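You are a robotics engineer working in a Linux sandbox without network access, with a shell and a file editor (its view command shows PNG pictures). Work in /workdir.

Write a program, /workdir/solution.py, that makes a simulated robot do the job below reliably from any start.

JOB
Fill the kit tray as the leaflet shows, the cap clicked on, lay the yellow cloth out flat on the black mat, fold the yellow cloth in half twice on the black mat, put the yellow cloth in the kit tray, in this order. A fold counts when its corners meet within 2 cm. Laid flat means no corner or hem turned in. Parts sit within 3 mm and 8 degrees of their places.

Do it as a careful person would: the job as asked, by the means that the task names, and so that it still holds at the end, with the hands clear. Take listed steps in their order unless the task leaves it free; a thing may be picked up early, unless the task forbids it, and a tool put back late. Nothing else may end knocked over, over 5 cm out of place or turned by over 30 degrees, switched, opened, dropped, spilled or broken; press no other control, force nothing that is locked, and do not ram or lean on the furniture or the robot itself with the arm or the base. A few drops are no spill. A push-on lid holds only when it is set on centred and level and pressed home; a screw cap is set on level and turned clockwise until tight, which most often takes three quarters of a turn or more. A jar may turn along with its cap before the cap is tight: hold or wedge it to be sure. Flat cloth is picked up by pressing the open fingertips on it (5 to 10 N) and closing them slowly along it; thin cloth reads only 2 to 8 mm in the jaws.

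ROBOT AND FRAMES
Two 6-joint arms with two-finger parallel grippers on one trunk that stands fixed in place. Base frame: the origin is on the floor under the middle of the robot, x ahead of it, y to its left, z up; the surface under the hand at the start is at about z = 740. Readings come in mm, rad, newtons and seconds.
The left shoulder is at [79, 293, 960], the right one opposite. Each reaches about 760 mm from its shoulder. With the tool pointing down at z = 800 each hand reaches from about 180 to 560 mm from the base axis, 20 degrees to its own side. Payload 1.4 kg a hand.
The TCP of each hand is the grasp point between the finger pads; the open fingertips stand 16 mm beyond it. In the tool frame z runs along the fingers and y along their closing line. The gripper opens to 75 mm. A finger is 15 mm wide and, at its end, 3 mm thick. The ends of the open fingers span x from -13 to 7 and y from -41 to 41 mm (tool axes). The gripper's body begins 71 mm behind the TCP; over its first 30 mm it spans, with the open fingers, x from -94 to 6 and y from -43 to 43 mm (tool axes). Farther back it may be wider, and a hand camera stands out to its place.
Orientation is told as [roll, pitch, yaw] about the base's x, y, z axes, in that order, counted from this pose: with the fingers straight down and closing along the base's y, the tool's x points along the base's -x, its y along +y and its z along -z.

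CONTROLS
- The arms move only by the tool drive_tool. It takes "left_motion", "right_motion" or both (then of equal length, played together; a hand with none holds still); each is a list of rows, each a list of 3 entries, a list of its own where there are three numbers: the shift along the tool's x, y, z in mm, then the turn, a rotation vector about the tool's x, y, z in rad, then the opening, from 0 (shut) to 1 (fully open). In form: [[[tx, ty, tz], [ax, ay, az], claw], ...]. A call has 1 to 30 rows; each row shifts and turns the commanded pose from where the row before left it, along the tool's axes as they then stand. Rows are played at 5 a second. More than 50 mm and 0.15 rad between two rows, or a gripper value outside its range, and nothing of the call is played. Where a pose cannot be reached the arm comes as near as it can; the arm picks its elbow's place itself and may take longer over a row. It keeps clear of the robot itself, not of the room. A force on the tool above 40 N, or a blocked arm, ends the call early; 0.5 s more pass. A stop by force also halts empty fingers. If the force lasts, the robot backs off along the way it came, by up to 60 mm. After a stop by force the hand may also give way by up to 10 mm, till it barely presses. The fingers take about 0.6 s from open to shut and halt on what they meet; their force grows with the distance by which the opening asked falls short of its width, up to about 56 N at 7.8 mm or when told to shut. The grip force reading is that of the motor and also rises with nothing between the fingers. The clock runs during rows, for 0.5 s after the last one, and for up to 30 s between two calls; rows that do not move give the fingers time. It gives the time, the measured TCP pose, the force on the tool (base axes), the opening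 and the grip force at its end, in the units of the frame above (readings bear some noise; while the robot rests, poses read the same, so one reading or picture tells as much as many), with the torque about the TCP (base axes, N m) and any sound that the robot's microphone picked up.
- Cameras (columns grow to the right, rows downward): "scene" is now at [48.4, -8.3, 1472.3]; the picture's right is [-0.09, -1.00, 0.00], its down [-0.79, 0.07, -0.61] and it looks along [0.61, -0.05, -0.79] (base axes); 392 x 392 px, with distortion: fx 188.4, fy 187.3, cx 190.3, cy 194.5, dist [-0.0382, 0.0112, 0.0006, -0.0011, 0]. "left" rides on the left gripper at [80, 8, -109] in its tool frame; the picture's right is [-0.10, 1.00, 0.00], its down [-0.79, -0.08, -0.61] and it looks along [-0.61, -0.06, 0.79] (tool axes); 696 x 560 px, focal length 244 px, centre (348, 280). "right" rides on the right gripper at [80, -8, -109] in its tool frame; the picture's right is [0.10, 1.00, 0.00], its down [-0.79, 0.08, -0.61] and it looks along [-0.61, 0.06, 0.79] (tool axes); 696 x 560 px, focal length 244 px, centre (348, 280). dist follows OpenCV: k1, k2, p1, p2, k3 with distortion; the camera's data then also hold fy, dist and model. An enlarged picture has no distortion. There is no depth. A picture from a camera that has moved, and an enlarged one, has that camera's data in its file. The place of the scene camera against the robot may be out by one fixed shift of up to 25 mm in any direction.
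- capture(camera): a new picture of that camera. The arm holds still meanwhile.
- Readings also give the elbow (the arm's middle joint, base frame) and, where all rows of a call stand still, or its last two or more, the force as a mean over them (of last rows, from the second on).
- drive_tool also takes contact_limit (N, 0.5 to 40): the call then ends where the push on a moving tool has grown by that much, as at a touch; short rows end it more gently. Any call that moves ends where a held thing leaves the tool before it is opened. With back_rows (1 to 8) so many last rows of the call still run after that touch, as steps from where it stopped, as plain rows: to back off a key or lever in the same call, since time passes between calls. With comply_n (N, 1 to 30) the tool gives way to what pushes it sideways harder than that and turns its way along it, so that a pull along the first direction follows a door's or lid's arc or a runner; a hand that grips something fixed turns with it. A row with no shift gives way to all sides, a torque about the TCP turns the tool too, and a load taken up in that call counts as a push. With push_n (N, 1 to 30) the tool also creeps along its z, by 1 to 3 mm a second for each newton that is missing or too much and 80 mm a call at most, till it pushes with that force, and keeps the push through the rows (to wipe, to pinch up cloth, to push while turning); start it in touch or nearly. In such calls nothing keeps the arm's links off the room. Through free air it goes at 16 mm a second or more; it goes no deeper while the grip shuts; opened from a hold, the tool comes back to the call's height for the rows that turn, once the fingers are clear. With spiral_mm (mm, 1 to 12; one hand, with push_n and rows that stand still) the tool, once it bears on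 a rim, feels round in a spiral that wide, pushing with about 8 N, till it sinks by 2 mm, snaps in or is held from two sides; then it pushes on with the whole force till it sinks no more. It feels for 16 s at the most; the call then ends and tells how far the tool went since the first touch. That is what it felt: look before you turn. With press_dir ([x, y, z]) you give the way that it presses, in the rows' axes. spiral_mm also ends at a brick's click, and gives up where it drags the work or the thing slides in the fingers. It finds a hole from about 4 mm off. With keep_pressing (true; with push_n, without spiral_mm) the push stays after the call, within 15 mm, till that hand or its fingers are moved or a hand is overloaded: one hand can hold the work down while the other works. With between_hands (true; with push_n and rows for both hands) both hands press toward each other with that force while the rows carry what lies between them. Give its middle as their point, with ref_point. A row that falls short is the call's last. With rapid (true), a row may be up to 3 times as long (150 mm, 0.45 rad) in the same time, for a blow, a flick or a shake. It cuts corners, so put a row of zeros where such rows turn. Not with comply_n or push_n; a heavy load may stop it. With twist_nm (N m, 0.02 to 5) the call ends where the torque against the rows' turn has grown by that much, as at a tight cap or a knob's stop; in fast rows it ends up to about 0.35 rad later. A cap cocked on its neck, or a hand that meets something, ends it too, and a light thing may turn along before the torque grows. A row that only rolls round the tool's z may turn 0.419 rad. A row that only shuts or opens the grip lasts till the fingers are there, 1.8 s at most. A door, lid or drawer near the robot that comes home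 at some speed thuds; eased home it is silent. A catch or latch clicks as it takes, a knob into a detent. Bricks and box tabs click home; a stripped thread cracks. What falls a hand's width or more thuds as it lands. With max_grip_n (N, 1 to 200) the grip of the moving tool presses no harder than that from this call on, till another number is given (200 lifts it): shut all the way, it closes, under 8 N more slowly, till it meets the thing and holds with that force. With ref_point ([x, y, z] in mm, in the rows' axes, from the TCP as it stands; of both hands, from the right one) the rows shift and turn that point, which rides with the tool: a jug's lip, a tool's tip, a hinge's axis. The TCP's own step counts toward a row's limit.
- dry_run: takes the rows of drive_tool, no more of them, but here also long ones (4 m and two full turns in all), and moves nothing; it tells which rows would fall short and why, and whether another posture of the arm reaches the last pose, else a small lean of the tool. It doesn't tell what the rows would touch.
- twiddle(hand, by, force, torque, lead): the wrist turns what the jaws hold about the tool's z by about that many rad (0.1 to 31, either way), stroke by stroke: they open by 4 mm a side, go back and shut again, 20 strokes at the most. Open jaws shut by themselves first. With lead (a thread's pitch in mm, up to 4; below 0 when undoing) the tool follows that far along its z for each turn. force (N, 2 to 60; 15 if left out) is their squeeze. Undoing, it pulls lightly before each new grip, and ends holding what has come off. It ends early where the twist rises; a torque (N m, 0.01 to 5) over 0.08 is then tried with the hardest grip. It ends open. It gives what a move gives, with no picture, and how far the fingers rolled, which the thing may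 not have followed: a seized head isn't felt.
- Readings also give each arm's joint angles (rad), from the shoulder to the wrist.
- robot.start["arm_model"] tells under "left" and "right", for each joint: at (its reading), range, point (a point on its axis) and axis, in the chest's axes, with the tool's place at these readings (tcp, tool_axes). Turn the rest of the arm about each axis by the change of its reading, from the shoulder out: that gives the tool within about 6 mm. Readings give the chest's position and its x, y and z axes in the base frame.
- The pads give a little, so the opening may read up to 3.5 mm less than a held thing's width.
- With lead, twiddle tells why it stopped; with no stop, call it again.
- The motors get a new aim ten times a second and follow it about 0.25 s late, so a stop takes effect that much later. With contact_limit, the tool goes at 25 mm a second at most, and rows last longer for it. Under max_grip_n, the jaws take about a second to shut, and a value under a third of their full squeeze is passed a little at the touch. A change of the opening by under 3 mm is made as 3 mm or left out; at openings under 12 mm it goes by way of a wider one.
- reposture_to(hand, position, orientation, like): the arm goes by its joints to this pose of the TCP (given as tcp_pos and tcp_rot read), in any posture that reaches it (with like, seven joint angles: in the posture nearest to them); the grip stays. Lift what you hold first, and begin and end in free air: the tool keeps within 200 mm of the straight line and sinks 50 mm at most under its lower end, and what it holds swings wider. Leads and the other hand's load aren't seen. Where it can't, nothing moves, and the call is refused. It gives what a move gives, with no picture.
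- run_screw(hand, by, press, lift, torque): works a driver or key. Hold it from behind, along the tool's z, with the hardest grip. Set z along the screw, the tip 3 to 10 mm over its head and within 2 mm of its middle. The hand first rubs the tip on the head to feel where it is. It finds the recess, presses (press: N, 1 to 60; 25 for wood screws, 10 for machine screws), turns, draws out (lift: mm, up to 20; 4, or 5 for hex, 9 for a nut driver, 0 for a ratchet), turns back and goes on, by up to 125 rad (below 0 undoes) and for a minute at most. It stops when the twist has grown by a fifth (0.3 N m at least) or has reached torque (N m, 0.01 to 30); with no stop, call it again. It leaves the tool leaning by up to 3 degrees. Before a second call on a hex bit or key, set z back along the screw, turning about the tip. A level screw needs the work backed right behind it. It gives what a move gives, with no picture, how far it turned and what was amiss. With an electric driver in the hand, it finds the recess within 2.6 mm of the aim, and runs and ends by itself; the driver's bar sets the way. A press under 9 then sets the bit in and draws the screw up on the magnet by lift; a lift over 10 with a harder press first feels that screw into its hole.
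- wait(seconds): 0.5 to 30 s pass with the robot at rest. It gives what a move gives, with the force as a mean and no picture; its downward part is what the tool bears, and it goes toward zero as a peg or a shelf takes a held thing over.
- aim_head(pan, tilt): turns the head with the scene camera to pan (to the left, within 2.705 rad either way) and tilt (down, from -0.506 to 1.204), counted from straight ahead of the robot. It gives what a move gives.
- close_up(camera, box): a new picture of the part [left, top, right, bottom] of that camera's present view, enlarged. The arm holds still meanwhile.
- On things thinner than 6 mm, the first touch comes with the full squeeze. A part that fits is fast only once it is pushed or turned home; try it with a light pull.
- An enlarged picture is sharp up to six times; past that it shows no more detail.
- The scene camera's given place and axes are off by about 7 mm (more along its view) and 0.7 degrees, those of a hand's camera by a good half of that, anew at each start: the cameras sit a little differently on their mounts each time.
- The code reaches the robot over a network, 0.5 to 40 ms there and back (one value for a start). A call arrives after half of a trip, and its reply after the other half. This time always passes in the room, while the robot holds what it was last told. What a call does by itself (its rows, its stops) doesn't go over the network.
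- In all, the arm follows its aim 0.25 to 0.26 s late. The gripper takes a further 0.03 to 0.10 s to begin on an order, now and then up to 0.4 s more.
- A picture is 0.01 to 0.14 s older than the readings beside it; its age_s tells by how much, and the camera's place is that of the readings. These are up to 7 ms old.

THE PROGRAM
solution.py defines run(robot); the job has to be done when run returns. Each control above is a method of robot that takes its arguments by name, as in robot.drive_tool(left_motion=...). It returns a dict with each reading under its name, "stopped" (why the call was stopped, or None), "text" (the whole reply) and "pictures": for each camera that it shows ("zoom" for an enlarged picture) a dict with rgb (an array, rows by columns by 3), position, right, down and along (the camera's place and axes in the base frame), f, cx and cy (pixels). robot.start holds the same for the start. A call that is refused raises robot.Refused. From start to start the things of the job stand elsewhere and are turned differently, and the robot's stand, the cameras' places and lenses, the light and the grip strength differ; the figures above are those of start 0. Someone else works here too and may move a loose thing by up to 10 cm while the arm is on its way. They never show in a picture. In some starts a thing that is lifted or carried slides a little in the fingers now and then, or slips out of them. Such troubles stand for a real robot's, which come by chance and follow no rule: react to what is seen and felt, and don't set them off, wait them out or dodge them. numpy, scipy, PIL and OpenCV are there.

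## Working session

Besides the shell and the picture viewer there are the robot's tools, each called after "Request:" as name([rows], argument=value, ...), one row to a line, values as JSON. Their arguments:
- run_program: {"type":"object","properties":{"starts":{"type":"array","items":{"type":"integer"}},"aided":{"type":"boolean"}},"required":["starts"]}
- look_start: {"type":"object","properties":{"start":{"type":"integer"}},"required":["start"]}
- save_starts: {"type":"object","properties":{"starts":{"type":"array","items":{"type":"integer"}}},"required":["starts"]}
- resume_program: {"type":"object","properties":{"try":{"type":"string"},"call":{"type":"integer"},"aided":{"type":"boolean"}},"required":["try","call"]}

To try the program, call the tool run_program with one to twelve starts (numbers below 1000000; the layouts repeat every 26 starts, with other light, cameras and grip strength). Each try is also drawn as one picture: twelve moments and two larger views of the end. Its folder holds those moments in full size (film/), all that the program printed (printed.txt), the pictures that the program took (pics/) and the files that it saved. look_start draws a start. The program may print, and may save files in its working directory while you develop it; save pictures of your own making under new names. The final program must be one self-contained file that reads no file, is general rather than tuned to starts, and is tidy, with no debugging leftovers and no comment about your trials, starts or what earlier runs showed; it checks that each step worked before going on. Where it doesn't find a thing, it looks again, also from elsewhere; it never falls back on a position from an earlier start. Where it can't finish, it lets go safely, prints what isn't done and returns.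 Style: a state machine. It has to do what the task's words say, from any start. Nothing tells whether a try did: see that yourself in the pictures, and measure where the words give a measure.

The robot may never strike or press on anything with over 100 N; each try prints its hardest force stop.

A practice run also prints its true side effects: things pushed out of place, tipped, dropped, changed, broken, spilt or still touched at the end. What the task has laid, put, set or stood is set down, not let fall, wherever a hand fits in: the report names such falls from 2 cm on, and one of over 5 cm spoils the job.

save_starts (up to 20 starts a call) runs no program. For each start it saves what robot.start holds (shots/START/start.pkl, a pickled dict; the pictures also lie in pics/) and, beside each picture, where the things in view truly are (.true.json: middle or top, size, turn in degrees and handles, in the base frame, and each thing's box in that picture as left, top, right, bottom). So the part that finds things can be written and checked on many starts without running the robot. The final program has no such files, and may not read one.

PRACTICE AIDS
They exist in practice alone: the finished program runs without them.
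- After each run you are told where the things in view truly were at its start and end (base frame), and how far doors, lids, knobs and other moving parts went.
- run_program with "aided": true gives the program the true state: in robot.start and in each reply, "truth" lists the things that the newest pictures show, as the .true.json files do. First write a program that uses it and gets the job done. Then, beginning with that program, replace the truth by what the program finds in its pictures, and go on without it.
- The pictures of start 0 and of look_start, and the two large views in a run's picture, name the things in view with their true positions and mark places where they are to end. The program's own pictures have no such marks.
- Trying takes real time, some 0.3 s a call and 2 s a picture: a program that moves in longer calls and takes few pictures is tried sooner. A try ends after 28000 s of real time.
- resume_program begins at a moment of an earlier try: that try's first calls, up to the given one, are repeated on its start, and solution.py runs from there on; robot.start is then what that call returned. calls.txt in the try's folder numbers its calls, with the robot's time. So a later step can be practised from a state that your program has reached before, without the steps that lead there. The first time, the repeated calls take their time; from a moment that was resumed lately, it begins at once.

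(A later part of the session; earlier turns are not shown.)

```bash
cd /workdir; ls; ls src dev tools; wc -l src/*.py dev/*.py; cat src/00_head.py src/10_geometry.py
```

```text
__pycache__
b.sh
dev
pics
rows.sh
runs
shots
show.sh
solution.py
src
start0
tools
view
dev:
c0.py
c1.py
c2.py
c3.py
c4.py
cal.py
core0.py
dbg.py
e1.py
e2.py

src:
00_head.py
10_geometry.py
20_arm.py
30_rig.py
55_cloth_sight.py
60_cloth_moves.py

tools:
cal1.py
cal2.py
fr.py
mont.py
summ.py
summ2.py
t3.py
t4.py
tips.py
v1.py
v2.py
   24 src/00_head.py
  246 src/10_geometry.py
  257 src/20_arm.py
  313 src/30_rig.py
   59 src/55_cloth_sight.py
  103 src/60_cloth_moves.py
   27 dev/c0.py
   15 dev/c1.py
   16 dev/c2.py
   35 dev/c3.py
   75 dev/c4.py
   26 dev/cal.py
   79 dev/core0.py
   46 dev/dbg.py
   12 dev/e1.py
   16 dev/e2.py
 1349 total
"""Pack the screen care kit: parts into the foam, cap on, cloth flat, folded twice, into the tray.

Lengths are in mm and angles in rad. The world frame is the base frame as the scene camera first
sees the mat in it; both arms and all cameras are calibrated against the mat's edges.
"""
import itertools

import cv2
import numpy as np
from scipy import ndimage, optimize
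from scipy.spatial.transform import Rotation

HANDS = ("left", "right")
TABLE_Z = 740.0
UP = np.array([0.0, 0.0, 1.0])
TOOL_DOWN = np.diag([-1.0, 1.0, -1.0])
FULL_GAP = 75.0
TIP = 16.0                                  # the fingertips stand this far beyond the TCP
MAT_HALF = np.array([155.0, 175.0])         # along the bench's depth and width


class Trouble(Exception):
    """A step could not be done."""


# ---------------------------------------------------------------- geometry

def rot(vector):
    return cv2.Rodrigues(np.asarray(vector, float))[0]


def rotvec(matrix):
    return Rotation.from_matrix(matrix).as_rotvec()


def rot_z(angle):
    return rot([0.0, 0.0, angle])


def norm(v):
    return np.linalg.norm(v, axis=-1)


def unit(v):
    v = np.asarray(v, float)
    return v / np.maximum(norm(v), 1e-9)[..., None]


def wrap(angle):
    return (angle + np.pi) % (2 * np.pi) - np.pi


def heading(v):
    return float(np.arctan2(v[1], v[0]))


def towards(angle):
    return np.stack([np.cos(angle), np.sin(angle)], -1)


def left_of(v):
    v = np.asarray(v, float)
    return np.stack([-v[..., 1], v[..., 0]], -1)


def cross2(a, b):
    return a[..., 0] * b[..., 1] - a[..., 1] * b[..., 0]


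def at(xy, height=0.0):
    """The points at a height above the table over xy."""
    xy = np.asarray(xy, float)[..., :2]
    z = TABLE_Z + np.asarray(height, float)
    shape = np.broadcast_shapes(xy.shape[:-1], z.shape)
    return np.concatenate([np.broadcast_to(xy, shape + (2,)), np.broadcast_to(z, shape)[..., None]], -1)


def hand_axes(yaw, tilt=0.0, lean=None):
    """Tool axes for a hand that faces the heading yaw and tilts its fingers from straight down towards lean."""
    yaw, tilt, lean = np.broadcast_arrays(yaw, tilt, yaw if lean is None else lean)
    angles = np.stack([lean, -tilt, yaw - lean], -1).reshape(-1, 3)
    return Rotation.from_euler("ZYZ", angles).as_matrix().reshape(yaw.shape + (3, 3)) @ TOOL_DOWN


def grid(*ranges):
    """All combinations of the values, as one flat array for each range."""
    return [values.ravel() for values in np.meshgrid(*ranges, indexing="ij")]


def box_corners(half):
    return np.array([[1, 1], [-1, 1], [-1, -1], [1, -1]]) * np.asarray(half, float)


class Frame:
    """A place and a heading on the table."""

    def __init__(self, xy, yaw):
        self.xy, self.yaw = np.array(xy, float), float(yaw)
        self.axes = np.array([towards(yaw), left_of(towards(yaw))])

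    def world(self, local):
        return self.xy + np.asarray(local, float) @ self.axes

    def local(self, xy):
        return (np.asarray(xy, float)[..., :2] - self.xy) @ self.axes.T


def polygon_samples(corners, count, margin=0.03):
    """Points along the sides of a counter-clockwise polygon, with their outward normals."""
    share = np.linspace(margin, 1 - margin, count)[:, None]
    sides = list(zip(corners, np.roll(corners, -1, 0)))
    points = np.vstack([a + (b - a) * share for a, b in sides])
    normals = np.repeat([-left_of(unit(b - a)) for a, b in sides], count, 0)
    return points, normals


# ---------------------------------------------------------------- pictures

class View:
    """A picture with its camera's pose, and a mask of what the robot hides in it."""

    def __init__(self, picture):
        self.rgb = np.asarray(picture["rgb"], np.float32)
        self.gray = self.rgb.mean(2)
        self.f = float(picture["f"])
        self.centre = np.array([picture["cx"], picture["cy"]]) - 0.5
        self.position = np.array(picture["position"], float)
        axes = np.array([picture["right"], picture["down"], picture["along"]], float).T
        self.axes = Rotation.from_matrix(axes).as_matrix()
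        self.hidden = np.zeros(self.gray.shape, np.uint8)

    def project(self, points, pose=None):
        position, axes = pose or (self.position, self.axes)
        local = (np.asarray(points, float) - position) @ axes
        return self.centre + self.f * local[..., :2] / np.maximum(local[..., 2:], 1.0)

    def rays(self, pixels):
        flat = (np.asarray(pixels, float) - self.centre) / self.f
        return unit(np.concatenate([flat, np.ones_like(flat[..., :1])], -1) @ self.axes.T)

    def on_table(self, pixels, height=0.0):
        rays = self.rays(pixels)
        length = (TABLE_Z + height - self.position[2]) / np.minimum(rays[..., 2], -1e-3)
        return (self.position + rays * length[..., None])[..., :2]

    def sees(self, pixels, border=2):
        rows, columns = self.gray.shape
        u, v = np.rint(np.moveaxis(np.clip(pixels, -9, 9999), -1, 0)).astype(int)
        inside = (u >= border) & (v >= border) & (u < columns - border) & (v < rows - border)
        return inside & (self.hidden[np.clip(v, 0, rows - 1), np.clip(u, 0, columns - 1)] == 0)

    def hide(self, points, margin=0):
        """Mask the convex hull of these points."""
        pixels = np.clip(self.project(points), -4000, 4000)
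        hull = cv2.convexHull(np.rint(pixels).astype(np.int32))
        cv2.fillConvexPoly(self.hidden, hull, 1)
        if margin >= 1:
            cv2.polylines(self.hidden, [hull], True, 1, int(2 * margin))


def sample(image, pixels):
    """Bilinear values of an image at pixels of any shape."""
    pixels = np.asarray(pixels, np.float32)
    flat = pixels.reshape(-1, 2)
    padded = np.zeros((-(-max(len(flat), 1) // 512) * 512, 2), np.float32)
    padded[:len(flat)] = np.clip(flat, -9, 9999)
    values = cv2.remap(image, padded.reshape(-1, 512, 2), None, cv2.INTER_LINEAR,
                       borderMode=cv2.BORDER_REPLICATE)
    return values.reshape((-1,) + image.shape[2:])[:len(flat)].reshape(pixels.shape[:-1] + image.shape[2:])


def pixel_normals(view, points, outward, pose=None):
    """Pixels of contour points that lie level, and the contour's outward normals in the picture."""
    pixels = view.project(points, pose)
    flat = np.zeros_like(points)
    flat[:, :2] = left_of(outward)
    normals = left_of(unit(view.project(points + flat, pose) - pixels))
    flat[:, :2] = outward
    side = np.sign(np.sum(normals * (view.project(points + flat, pose) - pixels), -1))
    return pixels, normals * side[:, None]


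def find_steps(image, pixels, normals, reach, accept):
    """Where the image rises most along each normal; accept(inner, outer) picks the steps that count."""
    span = 6
    offsets = np.arange(-reach - span / 2, reach + span / 2 + 0.1, 0.5)
    profile = sample(image, pixels[:, None] + offsets[:, None] * normals[:, None])
    inner, outer = profile[:, :-2 * span], profile[:, 2 * span:]
    slope = ndimage.gaussian_filter1d(profile, 1.5, axis=1, order=1)[:, span:-span]
    slope = slope * accept(inner, outer) / (1 + (offsets[span:-span] / (1.5 * reach)) ** 2)
    best = slope.argmax(1)
    rows = np.arange(len(best))
    window = profile[rows[:, None], best[:, None] + np.arange(2 * span + 1)]
    rise = np.maximum(window[:, -1:] - window[:, :1], 1e-6)
    below = np.clip((window[:, -1:] - window) / rise, 0, 1).sum(1) - 0.5
    return pixels + (offsets[best] + 0.5 * below)[:, None] * normals, slope[rows, best] > 0


def dark_to_light(inner, outer):
    return (inner < 0.68 * outer) & (outer - inner > 20) & (inner < 115)


def robust_fit(misfit, start, sigma, scale, steps=3, noise=1.0):
    """Gauss-Newton fit with Cauchy weights and a prior round zero; also gives the data's information."""
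    x, sigma = np.array(start, float), np.asarray(sigma, float)
    information = np.zeros((len(x), len(x)))
    for _ in range(steps):
        error = misfit(x)
        slope = np.array([(misfit(x + d) - error) / d.sum() for d in np.diag(sigma * 1e-3)]).T
        weighted = slope.T / (1 + (error / scale) ** 2) / noise ** 2
        information = weighted @ slope
        x -= np.linalg.solve(information + np.diag(sigma ** -2.0), weighted @ error + x / sigma ** 2)
    return x, information


def shifted(pose, twist):
    return pose[0] + twist[:3], rot(twist[3:]) @ pose[1]


def twist_between(start, end):
    return np.r_[end[0] - start[0], cv2.Rodrigues(end[1] @ start[1].T)[0].ravel()]


def fit_to_mat(view, mat, slack, guess=None):
    """The camera pose in which the mat's edges fit the picture, its information, and how well they fit."""
    outline, outward = polygon_samples(mat.world(box_corners(MAT_HALF)), 50)
    points, pose = at(outline), (view.position, view.axes)
    twist = np.zeros(6) if guess is None else guess
    sigma = np.r_[[300.0] * 3, [1.0] * 3] * slack
    reach = slack * view.f * 1.5
    while True:
        reach = max(reach, 2.5)
        pixels, normals = pixel_normals(view, points, outward, shifted(pose, twist))
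        hits, good = find_steps(view.gray, pixels, normals, reach, dark_to_light)
        good &= view.sees(pixels, 4) & view.sees(hits, 4)

        def misfit(x):
            return np.sum((view.project(points[good], shifted(pose, x)) - hits[good]) * normals[good], -1)

        twist, information = robust_fit(misfit, twist, sigma, reach / 7, noise=0.5)
        if reach <= 2.5:
            fitting = np.zeros(len(points), bool)
            fitting[good] = np.abs(misfit(twist)) < 0.7
            return shifted(pose, twist), information, fitting.reshape(4, -1).sum(1)
        reach /= 2


def find_mat(view):
    """The mat's frame from one picture: x runs away from the robot across the bench."""
    cell = 4.0
    cells = np.stack(np.meshgrid(np.arange(-60, 900, cell), np.arange(-800, 800, cell), indexing="ij"), -1)
    pixels = view.project(at(cells))
    shade = np.log(sample(view.gray, pixels) + 5)
    seen = view.sees(pixels)
    if seen.sum() < 5000:
        return None
    light = np.percentile(shade[seen], 85)
    darkness = (np.clip((light - shade - 0.6) / 0.25, -1, 1) * seen).astype(np.float32)
    offsets = np.stack(np.meshgrid(*[np.arange(-64, 65) * cell] * 2, indexing="ij"), -1)
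    best = (-np.inf, None)
    for yaw in np.radians(np.arange(-90, 90, 2)):
        beyond = (np.abs(Frame([0, 0], yaw).local(offsets)) - MAT_HALF).max(-1)
        bands = [(beyond < 0, 0.5), ((beyond > -14) & (beyond < 0), 0.5), ((beyond > 0) & (beyond < 14), -1.0)]
        kernel = sum(band * weight / band.sum() for band, weight in bands).astype(np.float32)
        score = cv2.filter2D(darkness, -1, kernel, borderType=cv2.BORDER_CONSTANT)
        index = np.unravel_index(score.argmax(), score.shape)
        if score[index] > best[0]:
            best = (score[index], Frame(cells[index], yaw))
    return best[1] if best[0] > 0.9 else None
```

```bash
cd /workdir; cat src/20_arm.py src/30_rig.py
```

```text
# ---------------------------------------------------------------- one arm

class Arm:
    """An arm's kinematics, with the errors of its readings as they are learnt from pictures."""

    # Joint offsets, give of the joints under the hand's weight, the arm's mount, the camera's mount.
    USUAL = np.r_[np.zeros(6), 0, 0.02, 0.03, 0.11, 0.11, 0, np.zeros(12)]
    SPREAD = np.r_[0.015, 0.015, 0.025, 0.05, 0.03, 0.07, 1e-4, 0.015, 0.02, 0.04, 0.05, 0.03,
                   20, 20, 8, 0.015, 0.02, 0.02, 5, 4, 5, 0.008, 0.008, 0.008]
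    PLAY = np.r_[[0.8] * 3, [0.002] * 3]
    STIFFNESS = np.array([80, 80, 80, 20, 20, 20]) * 1000.0
    # Balls (x, y, z, radius in the tool's axes) that cover the hand behind its fingertips, and its camera.
    HAND = np.array([[-20, -20, -45, 26], [-20, 20, -45, 26], [-18, -24, -88, 30], [-18, 24, -88, 30],
                     [-68, -24, -88, 30], [-68, 24, -88, 30], [-44, 0, -130, 38], [-44, 0, -170, 38],
                     [10, 0, -135, 16], [45, 0, -125, 16], [86, 0, -116, 26]], float)

    def __init__(self, name, start):
        model = start["arm_model"][name]
        self.name, self.side = name, 1 if name == "left" else -1
        self.joints = [i for i, axis in enumerate(model["axis"]) if any(axis)]
        chest = np.array(start["chest position"], float)
        self.axis = unit(np.array(model["axis"])[self.joints])
        self.point = np.array(model["point"])[self.joints] + chest
        self.home = np.array(model["at"])[self.joints]
        self.limits = np.array(model["range"])[self.joints]
        self.rest = (np.array(model["tcp"]) + chest, Rotation.from_matrix(np.array(model["tool_axes"]).T).as_matrix())
        self.base = self.point[0, :2]
        self.measure_links()
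        self.error = self.USUAL.copy()
        self.doubt = np.diag(self.SPREAD ** 2)
        self.sightings, self.tip_rays = [], None
        self.q = self.home.copy()
        self.update(start)
        view = View(start["pictures"][name])
        position, axes = self.reading
        self.mount = (axes.T @ (view.position - position), axes.T @ view.axes)
        self.friction = np.array([3.0, 11.0, 7.0, 5.0, 6.0, 4.0]) / 1000
        self.claw = self.gap / FULL_GAP
        self.rest_here()

    def rest_here(self):
        """Go on from where the hand is; the robot's own commanded pose is then known only roughly."""
        self.aim, self.lead = self.q.copy(), np.zeros(6)
        self.command, self.in_step = self.reading, False

    def row_to(self, q, claw):
        """The next row for drive_tool; it leads each moving joint by as much as its friction holds it back."""
        moved = q - self.aim
        self.lead = self.lead + np.minimum(np.abs(moved) / 0.004, 1) * (self.friction * np.sign(moved) - self.lead)
        self.aim, self.claw = q, float(np.clip(claw, 0, 1))
        step = twist_between(self.command, self.chain(np.clip(q + self.lead, *self.limits.T))[:2])
        step = step / max(1, norm(step[:3]) / 48, norm(step[3:]) / 0.145)
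        axes, self.command = self.command[1], shifted(self.command, step)
        return [(step[:3] @ axes).tolist(), (step[3:] @ axes).tolist(), self.claw]

    def give(self, force):
        """How far the joints' aims must lie beyond a touch for the hand to push with this force."""
        position, _, axes, points = self.true_chain(self.aim)
        return np.cross(axes, position - points) @ force / self.STIFFNESS

    def measure_links(self):
        position, tool = self.rest
        wrist = self.point[5] + self.axis[5] * ((self.point[4] - self.point[5]) @ self.axis[5])
        self.wrist = (wrist - position) @ tool
        self.lengths = norm(np.diff(np.vstack([self.point[1:4], wrist]), axis=0))
        self.home_angles = self.link_angles(position, tool)[0]
        nudged = [self.link_angles(*self.chain(q)[:2])[0] for q in self.home + 0.05 * np.eye(6)]
        self.senses = np.sign(np.diag(wrap(nudged - self.home_angles)))

    def update(self, reply):
        name = self.name
        axes = Rotation.from_euler("xyz", reply[name + "_tcp_rot"]).as_matrix() @ TOOL_DOWN
        self.reading = (np.array(reply[name + "_tcp_pos"], float), axes)
        self.q = self.solve(self.reading, np.array(reply[name + "_joint angles"])[self.joints], self.chain)[0]
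        self.gap = float(reply[name + "_finger_gap"])
        self.force = np.array(reply[name + "_contact_force"], float)

    def chain(self, q):
        """TCP, tool axes, joint axes and joint points as the robot itself reckons them."""
        turn, shift = np.eye(3), np.zeros(3)
        axes, points = np.empty((6, 3)), np.empty((6, 3))
        for i, angle in enumerate(q - self.home):
            axes[i], points[i] = turn @ self.axis[i], turn @ self.point[i] + shift
            turn = turn @ rot(self.axis[i] * angle)
            shift = points[i] - turn @ self.point[i]
        return turn @ self.rest[0] + shift, turn @ self.rest[1], axes, points

    def levers(self, q):
        position, tool, axes, points = self.chain(q)
        arms = (position + tool @ [-25, 0, -130] - points) / 1000
        return axes[:, 1] * arms[:, 0] - axes[:, 0] * arms[:, 1]

    def true_chain(self, q):
        """The same in the world, where they truly are."""
        e = self.error
        position, tool, axes, points = self.chain(q + e[:6] + e[6:12] * self.levers(q))
        turn, pivot = rot(e[15:18]), self.point[0]
        return (turn @ (position - pivot) + pivot + e[12:15], turn @ tool, axes @ turn.T,
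                (points - pivot) @ turn.T + pivot + e[12:15])

    def solve(self, pose, q, chain):
        """Joint angles near q for a pose, and whether they reach it."""
        weight = np.array([1, 1, 1, 200, 200, 200.0])
        for _ in range(25):
            position, tool, axes, points = chain(q)
            miss = twist_between((position, tool), pose) * weight
            if np.abs(miss).max() < 0.05:
                return q, True
            slope = np.vstack([np.cross(axes, position - points).T, axes.T]) * weight[:, None]
            step = np.linalg.solve(slope.T @ slope + 20 * np.eye(6), slope.T @ miss)
            moved = np.clip(q + step / max(1, np.abs(step).max() / 0.5), *self.limits.T)
            if np.abs(moved - q).max() < 2e-4:
                return moved, np.abs(miss).max() < 0.3
            q = moved
        return q, False

    def link_angles(self, position, tool):
        """The angles that the links make for any number of poses, and whether the arm is long enough."""
        wrist = position + tool @ self.wrist - self.point[0]
        azimuth = np.arctan2(wrist[..., 1], wrist[..., 0])
        out = np.stack([np.cos(azimuth), np.sin(azimuth), 0 * azimuth], -1)
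        across = np.cross(UP, out)
        fingers = tool[..., 2]
        bend = np.sum(fingers * across, -1)
        hand = unit(fingers - bend[..., None] * across)
        hinge = np.cross(across, hand)
        upper, fore, palm = self.lengths
        span = wrist - palm * hand + self.point[0] - self.point[1, 2] * UP
        span = np.sum((span - np.r_[self.base, 0]) * out, -1) - norm(self.point[1, :2] - self.base), span[..., 2]
        cosine = (span[0] ** 2 + span[1] ** 2 - upper ** 2 - fore ** 2) / (2 * upper * fore)
        elbow = np.arccos(np.clip(cosine, -1, 1))
        shoulder = np.arctan2(*span) - np.arctan2(fore * np.sin(elbow), upper + fore * np.cos(elbow))
        pitch = np.arctan2(np.sum(hand * out, -1), hand[..., 2]) - shoulder - elbow
        roll = np.arctan2(-np.sum(hinge * tool[..., 1], -1), np.sum(hinge * tool[..., 0], -1))
        return np.stack([azimuth, shoulder, elbow, pitch, np.arcsin(np.clip(bend, -1, 1)), roll], -1), np.abs(cosine) < 1

    def rough_joints(self, position, tool):
        """Joint readings, to a degree or so, for any number of true poses, and the room that they leave."""
        turn = rot(self.error[15:18])
        position = (position - self.point[0] - self.error[12:15]) @ turn + self.point[0]
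        angles, within = self.link_angles(position, turn.T @ tool)
        q = self.home + self.senses * wrap(angles - self.home_angles) - self.error[:6]
        return q, np.where(within, self.room(q), -1.0)

    def reach(self, pose, margin=0.06):
        """Joint readings that truly give this pose with room to spare, or None."""
        q, room = self.rough_joints(*pose)
        if room < margin - 0.1:
            return None
        q, reached = self.solve(pose, np.clip(q, *self.limits.T), self.true_chain)
        return q if reached and self.room(q) >= margin else None

    def room(self, q):
        """How far the joints are from their ends, and the elbow from being stretched."""
        ends = np.minimum(q - self.limits[:, 0], self.limits[:, 1] - q)
        return np.minimum(ends.min(-1), q[..., 2] - 0.3)

    @property
    def pose(self):
        return self.true_chain(self.q)[:2]

    @property
    def goal(self):
        """Where the hand was last sent."""
        return self.true_chain(self.aim)[:2]

    @property
    def camera_mount(self):
        return shifted(self.mount, self.error[18:])

    def camera(self, pose):
        position, axes = self.camera_mount
        return pose[0] + pose[1] @ position, pose[1] @ axes

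    def joints_in(self, view):
        """The joint readings at which a picture of this hand's camera was taken."""
        axes = view.axes @ self.mount[1].T
        return self.solve((view.position - axes @ self.mount[0], axes), self.q, self.chain)[0]

    def camera_slope(self, q):
        """The camera's pose, and how it changes with each of the errors."""
        position, tool, axes, points = self.true_chain(q)
        camera = self.camera((position, tool))
        joints = np.vstack([np.cross(axes, camera[0] - points).T, axes.T])
        base = np.eye(6)
        base[:3, 3:] = np.cross(np.eye(3), camera[0] - points[0]).T
        return camera, np.hstack([joints, joints * self.levers(q), base, np.kron(np.eye(2), tool)])

    def slack(self, q):
        """About how far, as an angle, the camera may be from where it is reckoned."""
        slope = self.camera_slope(q)[1]
        spread = np.sqrt(np.diag(slope @ self.doubt @ slope.T) + self.PLAY ** 2)
        return max(norm(spread[:3]) / 300, norm(spread[3:]))

    def learn(self, q, camera, information):
        play = np.diag(self.PLAY ** 2)
        self.sightings.append((q, camera, np.linalg.solve(np.eye(6) + information @ play, information)))
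        self.refit()

    def refit(self):
        for _ in range(3):
            normal = np.diag(self.SPREAD ** -2.0)
            pull = normal @ (self.USUAL - self.error)
            for q, camera, information in self.sightings:
                reckoned, slope = self.camera_slope(q)
                miss = twist_between(reckoned, camera)
                weighted = slope.T @ information / (1 + miss @ information @ miss / 30)
                normal, pull = normal + weighted @ slope, pull + weighted @ miss
            if self.tip_rays is not None:
                miss = self.tip_misfit(self.error[18:])
                slope = np.zeros((len(miss), len(self.error)))
                slope[:, 18:] = np.array([(self.tip_misfit(self.error[18:] + d) - miss) / 1e-4
                                          for d in np.eye(6) * 1e-4]).T
                normal, pull = normal + slope.T @ slope, pull - slope.T @ miss
            self.doubt = np.linalg.inv(normal)
            self.error = self.error + self.doubt @ pull

    def tip_directions(self, twist):
        """Where the open fingertips' near corners lie for a camera that sits off its mount by twist."""
        position, axes = shifted(self.mount, twist)
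        local = (np.array([[6.0, -38.7, TIP], [6.0, 38.7, TIP]]) - position) @ axes
        return local[:, :2] / local[:, 2:]

    def tip_misfit(self, twist):
        return (self.tip_directions(twist) - self.tip_rays).ravel() / 0.001

    def fingers(self, gap):
        """Corner points, in the tool's axes, of the two fingers and of the gripper's body."""
        finger = np.array([[6, 0, TIP], [6, 3, TIP], [-13, 0, TIP], [-13, 3, TIP],
                           [8, 0, -62], [8, 20, -62], [-50, 0, -62], [-50, 20, -62]]) + [0, gap / 2, 0]
        body = np.array(list(itertools.product([8, -94], [-58, 58], [-62, -135])), float)
        return finger, finger * [1, -1, 1], body

    def outline(self, pose, gap=FULL_GAP):
        """Points on the fingers, the gripper's body and the camera, in the world."""
        camera = self.mount[0] + np.array(list(itertools.product([-22, 22], repeat=3)))
        return pose[0] + np.vstack(self.fingers(gap) + (camera,)) @ pose[1].T

    def hulls(self):
        """Point sets whose convex hulls cover the whole arm as it stands."""
        position, tool, _, points = self.true_chain(self.q)
        cube = np.array(list(itertools.product([-1, 1], repeat=3)), float)
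        hulls = [position + part @ tool.T for part in self.fingers(self.gap)]
        mount = position + tool @ [-10, 0, -125]
        links = [(points[0], points[1], 50), (points[1], points[2], 42), (points[2], points[3], 50),
                 (points[3], points[4], 42), (points[4], position + tool @ [-44, 0, -100], 32),
                 (mount, position + tool @ self.mount[0], 20)]
        return hulls + [np.vstack([a + cube * size, b + cube * size]) for a, b, size in links]


    def balls(self, q):
        """Centres and radii of balls that cover the arm."""
        position, tool, _, points = self.true_chain(q)
        links = np.vstack([np.linspace(points[1], points[2], 5), np.linspace(points[2], points[3], 7)[1:], points[4]])
        return (np.vstack([links, position + self.HAND[:, :3] @ tool.T, position]),
                np.r_[np.full(len(links) - 1, 42.0), 50, self.HAND[:, 3], 25])

# ---------------------------------------------------------------- both arms and the cameras

class Rig:
    """Moves the arms to true poses and takes pictures whose camera poses are true."""

    def __init__(self, robot):
        self.robot = robot
        self.arms = [Arm(name, robot.start) for name in HANDS]
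        self.left, self.right = self.arms
        self.reply = robot.start
        self.mat = None
        self.scene = robot.start["pictures"]["scene"]
        self.scene_error = np.zeros(6)
        self.obstacles = {}

    def other(self, arm):
        return self.right if arm is self.left else self.left

    def heard(self, reply):
        self.reply = reply
        for arm in self.arms:
            arm.update(reply)
        return reply

    def play(self, paths, claws=None, **options):
        """Drive along paths of joint readings of equal length; True if the call ran to its end."""
        count = len(next(iter(paths.values())))
        for first in range(0, count, 30):
            motions = {}
            for arm, path in paths.items():
                claw = np.broadcast_to((claws or {}).get(arm, arm.claw), count)
                motions[arm.name + "_motion"] = [arm.row_to(*row) for row in list(zip(path, claw))[first:first + 30]]
< truncated 45 characters >ve_tool(**motions, **options))
            short = "out of reach" in reply["text"] and any(norm(arm.pose[0] - arm.goal[0]) > 25 for arm in paths)
            if reply["stopped"] or short or "push_n" in options or "comply_n" in options:
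                for arm in paths:
                    arm.rest_here()
            if reply["stopped"] or short:
                return False
        return True

    def sync(self, *arms):
        """In free air, give the robot an absolute aim so that its commanded pose is known again."""
        for arm in arms:
            if arm.in_step:
                continue
            position, axes = arm.chain(arm.aim)[:2]
            angles = Rotation.from_matrix(axes @ TOOL_DOWN).as_euler("xyz")
            like = np.zeros(7)
            like[arm.joints] = arm.aim
            try:
                self.heard(self.robot.reposture_to(hand=arm.name, position=position.tolist(),
                                                   orientation=angles.tolist(), like=like.tolist()))
            except self.robot.Refused:
                continue
            arm.command, arm.lead, arm.in_step = (position, axes), np.zeros(6), not self.reply["stopped"]

    @staticmethod
    def joint_path(arm, poses):
        path = []
        for pose in poses:
            q = arm.reach(pose, -0.02)
            if q is None:
                raise Trouble(f"the {arm.name} hand cannot reach {np.round(pose[0])}")
            path.append(q)
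        return path

    def move(self, goals, step=20.0, claws=None, **options):
        """Move hands in straight lines through their lists of poses, in step with each other."""
        poses = {arm: [] for arm in goals}
        starts = {arm: arm.goal for arm in goals}
        for ends in zip(*goals.values()):
            twists = {arm: twist_between(starts[arm], end) for arm, end in zip(goals, ends)}
            count = max(max(norm(t[:3]) / step, norm(t[3:]) / min(0.105, step / 150)) for t in twists.values())
            count = max(int(np.ceil(count)), 1)
            for arm, end in zip(goals, ends):
                poses[arm] += [shifted(starts[arm], twists[arm] * (i + 1) / count) for i in range(count)]
                starts[arm] = end
        return self.play({arm: self.joint_path(arm, poses[arm]) for arm in goals}, claws, **options)

    def line(self, arm, *poses, step=20.0, claw=None, **options):
        return self.move({arm: poses}, step, None if claw is None else {arm: claw}, **options)

    def shift(self, arm, offset, **options):
        position, axes = arm.goal
        return self.line(arm, (position + offset, axes), **options)

    def grip(self, claws, rows=4, **options):
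        return self.play({arm: [arm.aim] * rows for arm in claws}, claws, **options)

    def settle(self, *arms, within=2.0):
        """Lead the joints on until friction no longer keeps the hands off their aims."""
        for _ in range(4):
            off = [arm for arm in arms if norm(arm.pose[0] - arm.goal[0]) > within]
            for arm in off:
                arm.lead = arm.lead + np.clip(arm.aim - arm.q, -0.02, 0.02)
            if not off or not self.play({arm: [arm.aim] for arm in off}):
                return

    def swing_path(self, arm, start, end, step):
        """A path by the joints that sinks no lower than the line between its ends."""
        heights = [arm.true_chain(q)[0][2] for q in (start, end)]
        for count in itertools.count(1):
            path = [start + (end - start) * i / count for i in range(count + 1)]
            poses = [arm.chain(q)[:2] for q in path]
            twists = np.array([twist_between(a, b) for a, b in zip(poses, poses[1:])])
            if norm(twists[:, :3]).max() < step and norm(twists[:, 3:]).max() < 0.105:
                break
        for i in range(1, count):
            position, axes = arm.true_chain(path[i])[:2]
            lack = heights[0] + (heights[1] - heights[0]) * i / count - position[2]
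            raised = arm.reach((position + UP * lack, axes), -0.02) if lack > 0 else None
            path[i] = path[i] if raised is None else raised
        return path[1:]

    def swing(self, goals, step=34.0, claws=None):
        """Take hands through free air to joint readings."""
        self.sync(*goals)
        paths = {arm: self.swing_path(arm, arm.aim, q, step) for arm, q in goals.items()}
        count = max(map(len, paths.values()))
        if not self.play({arm: path + path[-1:] * (count - len(path)) for arm, path in paths.items()}, claws):
            raise Trouble("an arm was stopped on its way: " + str(self.reply["stopped"]))
        for arm in goals:
            lag = np.clip(arm.aim - arm.q, -0.01, 0.01) * arm.lead / arm.friction
            arm.friction = np.clip(arm.friction + 0.15 * lag * arm.in_step, 0.001, 0.03)

    def park(self, *arms):
        """Swing the arms out to their sides, high above the bench."""
        self.swing({arm: np.array([-1.15, -0.1, 1.8, 1.35, 1.57, 0.0]) for arm in arms})

    def clearance(self, positions, axes, ignore=()):
        """For any number of hand poses, how far the hand keeps from the bench, the beam and what stands about."""
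        centres = positions[..., None, :] + Arm.HAND[:, :3] @ np.swapaxes(axes, -1, -2)
        beam = self.shelf().max(0)
        gaps = [centres[..., 2] - TABLE_Z, norm(np.maximum(centres - beam, 0)[..., ::2])]
        for name, (frame, half, height) in self.obstacles.items():
            if name not in ignore:
                beyond = np.concatenate([np.abs(frame.local(centres)) - half, centres[..., 2:] - TABLE_Z - height], -1)
                gaps.append(norm(np.maximum(beyond, 0)))
        return (np.min(gaps, 0) - Arm.HAND[:, 3]).min(-1)

    def allows(self, arm, positions, axes, room=0.12, clear=12.0, ignore=()):
        return (arm.rough_joints(positions, axes)[1] > room) & (self.clearance(positions, axes, ignore) > clear)

    def apart(self, left, right):
        """The gap between the two arms at these joint readings."""
        (a, a_radii), (b, b_radii) = self.left.balls(left), self.right.balls(right)
        return (norm(a[:, None] - b) - a_radii[:, None] - b_radii).min()

    def hand_view(self, arm, box=None, learn=True):
        if box is None:
            view = View(self.robot.capture(camera=arm.name)["pictures"][arm.name])
        else:
            view = View(self.robot.close_up(camera=arm.name, box=[int(v) for v in box])["pictures"]["zoom"])
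        q = arm.joints_in(view)
        view.hand = arm.true_chain(q)[:2]
        view.position, view.axes = arm.camera(view.hand)
        for part in arm.fingers(arm.gap):
            view.hide(view.hand[0] + part @ view.hand[1].T, view.f * 0.012)
        if learn and self.learn_from(arm, q, view):
            view.hand = arm.true_chain(q)[:2]
            view.position, view.axes = arm.camera(view.hand)
        return view

    def learn_from(self, arm, q, view):
        """Improve the arm's calibration by the mat's edges in a picture."""
        slack = 2 * arm.slack(q)
        guesses = [None]
        if slack > 0.05:
            guesses += [np.r_[0, 0, 0, turn] for turn in np.vstack([np.eye(3), -np.eye(3)]) * slack / 3]
        fits = [fit_to_mat(view, self.mat, min(slack, 0.08), guess) for guess in guesses]
        camera, information, counts = max(fits, key=lambda fit: fit[2].sum())
        enough = np.sum(counts >= 10) >= 3 and counts.sum() >= 80 if slack > 0.05 else counts.sum() >= 25
        if enough:
            arm.learn(q, camera, information)
        return enough

    def aim_head(self, xy):
        offset = at(xy) - self.scene["position"]
        self.heard(self.robot.aim_head(pan=heading(offset), tilt=float(np.arctan2(-offset[2], norm(offset[:2])))))
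        self.scene = self.robot.capture(camera="scene")["pictures"]["scene"]

    def scene_view(self, points=None):
        """An undistorted picture of the scene camera, enlarged round these points."""
        whole = View(self.scene)
        size = np.array(whole.gray.shape[::-1])
        box = np.r_[0, 0, size]
        if points is not None:
            pixels = whole.project(points, shifted((whole.position, whole.axes), self.scene_error))
            half = np.clip(np.ptp(pixels, axis=0).max() / 2 + 2, size.min() / 12, size.min() / 2)
            middle = np.clip((pixels.min(0) + pixels.max(0)) / 2, half, size - half)
            box = np.r_[middle - half, middle + half]
        view = View(self.robot.close_up(camera="scene", box=[int(round(v)) for v in box])["pictures"]["zoom"])
        view.position, view.axes = shifted((view.position, view.axes), self.scene_error)
        for arm in self.arms:
            for hull in arm.hulls():
                view.hide(hull)
        view.hide(self.shelf(12))
        return view

    def shelf(self, margin=0):
        """Corners of the beam that carries the two arms."""
        shift = np.mean([arm.error[12:15] for arm in self.arms], 0)
        top = self.left.point[0, 2] - 20
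        return shift + np.array(list(itertools.product([-120, 160 + margin], [-420, 420], [top - 60, top])))

    def locate_mat(self):
        """Find the mat with the scene camera and calibrate that camera on it."""
        for spot in ([430, 0], [430, 250], [430, -250]):
            self.aim_head(spot)
            self.mat = find_mat(self.scene_view(at(Frame(spot, 0).world(box_corners([330, 560])))))
            if self.mat is None:
                continue
            self.aim_head(self.mat.world([80, 60]))
            view = self.scene_view(at(self.mat.world(box_corners(MAT_HALF + 50))))
            camera, _, counts = fit_to_mat(view, self.mat, 0.02)
            if np.sum(counts >= 10) >= 3:
                self.scene_error = twist_between((view.position, view.axes), camera)
                return
        raise Trouble("the black mat was not found")

    def survey_poses(self, arm, count):
        """Joint readings, as unlike as can be, from which the hand's camera sees much of the mat."""
        generator = np.random.default_rng(0)
        outline = at(polygon_samples(self.mat.world(box_corners(MAT_HALF)), 8)[0])
        candidates = []
        for _ in range(4000):
            xy = arm.base + generator.uniform(230, 620) * towards(
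                heading(self.mat.xy - arm.base) + generator.uniform(-0.9, 0.9))
            yaw = heading(xy - arm.base) + generator.uniform(-1.4, 1.4)
            pose = (at(xy, generator.uniform(150, 300)),
                    hand_axes(yaw, generator.uniform(-0.3, 0.8)) @ rot([generator.uniform(-0.45, 0.45), 0, 0]))
            position, axes = arm.camera(pose)
            local = (outline - position) @ axes
            u, v = (local[:, :2] / np.maximum(local[:, 2:], 1)).T
            seen = (np.abs(u) < 1.25) & (v > -1.0) & (v < np.where(np.abs(u) < 0.6, 0.0, 0.3))
            hand = arm.outline(pose)
            if (seen.reshape(4, -1).sum(1).min() < 3 or seen.sum() < 22 or hand[:, 2].min() < TABLE_Z + 130
                    or hand[:, 0].min() < 190 or self.mat.local(hand)[:, 0].max() > 300):
                continue
            q = arm.reach(pose, 0.15)
            if q is not None:
                candidates.append((q, arm.camera_slope(q)[1] / arm.PLAY[:, None]))
            if len(candidates) >= 90:
                break
        normal, chosen = np.linalg.inv(arm.doubt), []
        while candidates and len(chosen) < count:
            gains = [np.linalg.slogdet(normal + slope.T @ slope)[1] for _, slope in candidates]
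            q, slope = candidates.pop(int(np.argmax(gains)))
            normal = normal + slope.T @ slope
            chosen.append(q)
        return chosen

    def locate_fingers(self, arm):
        """Learn how the camera sits on the hand from the fingertips, held up before the room's walls."""
        brightest = 0
        for swing, wrist in itertools.product((0.0, 0.4, -0.5, -1.0), (0.2, -0.3)):
            self.swing({arm: np.array([swing, -0.3, 1.9, wrist, 1.57, 0.0])}, claws={arm: 1.0})
            view = self.hand_view(arm, [248, 190, 448, 350], learn=False)
            brightest = np.maximum(brightest, view.gray)
            arm.tip_rays = fingertip_rays(brightest, view, arm.tip_directions(np.zeros(6)))
            if arm.tip_rays is not None:
                return arm.refit()
        raise Trouble(f"the {arm.name} camera does not show its fingertips")

    def calibrate(self, arm):
        """Look at the mat from several postures; gives the pictures, with their true camera poses."""
        poses, views = self.survey_poses(arm, 7), []
        while poses:
            q = poses.pop(int(np.argmin([np.abs(q - arm.aim).max() for q in poses])))
            self.swing({arm: q})
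            views.append((arm.q.copy(), self.hand_view(arm)))
        if len(arm.sightings) < 4:
            raise Trouble(f"the {arm.name} camera does not show the mat")
        for q, view in views:
            view.position, view.axes = arm.camera(arm.true_chain(q)[:2])
            view.position, view.axes = fit_to_mat(view, self.mat, 0.01)[0]
        return [view for _, view in views]


def fingertip_rays(gray, view, expected):
    """Directions, in the camera's axes, of the two fingertips where they stand before a light ground."""
    gray = cv2.GaussianBlur(gray, (0, 0), 1.0)
    dark, light = np.percentile(gray[-len(gray) // 5:], 10), np.percentile(gray, 75)
    shade = np.clip((gray - dark) / (light - dark) * 2.5 - 0.4, 0, 1)
    size = int(0.04 * view.f)
    half = size // 2
    v, u = np.mgrid[-5 * size:5 * size + 1, -3 * size:3 * size + 1]
    rays = []
    for side, ray in zip((-1, 1), expected):
        # A fingertip is the point of a long dark wedge that leans inwards.
        across, near = u * side, np.maximum(np.abs(u), np.abs(v)) <= size
        finger = (v > 2) & (across > 0.05 * v - 3) & (across < 0.5 * v)
        ground = near & ((v < -3) | (across < -0.3 * v - size / 3) | (across > v + size / 3))
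        kernel = ground / ground.sum() - finger / finger.sum() - (finger & near) / (finger & near).sum()
        score = cv2.filter2D(shade, -1, kernel.astype(np.float32))
        score[:, np.abs((np.arange(gray.shape[1]) - view.centre[0]) / view.f - ray[0]) > 0.1] = 0
        score[:size] = score[-size:] = 0
        row, column = np.unravel_index(score.argmax(), score.shape)
        if score[row, column] < 0.75:
            return None
        patch = shade[row - half:row + half, column - half:column + half] < 0.5
        labels = ndimage.label(patch)[0]
        rows, columns = np.nonzero(patch & (labels == labels[-1, half + side * half // 4]))
        if len(rows) == 0 or rows.min() == 0:
            return None
        point = rows < rows.min() + 0.008 * view.f
        tip = np.array([column + columns[point].mean(), row + rows.min() - 0.5]) - half
        rays.append((tip - view.centre) / view.f)
    spread = np.abs(np.diff(rays - expected, axis=0))
    return np.array(rays) if (spread < [0.07, 0.02]).all() else None
```

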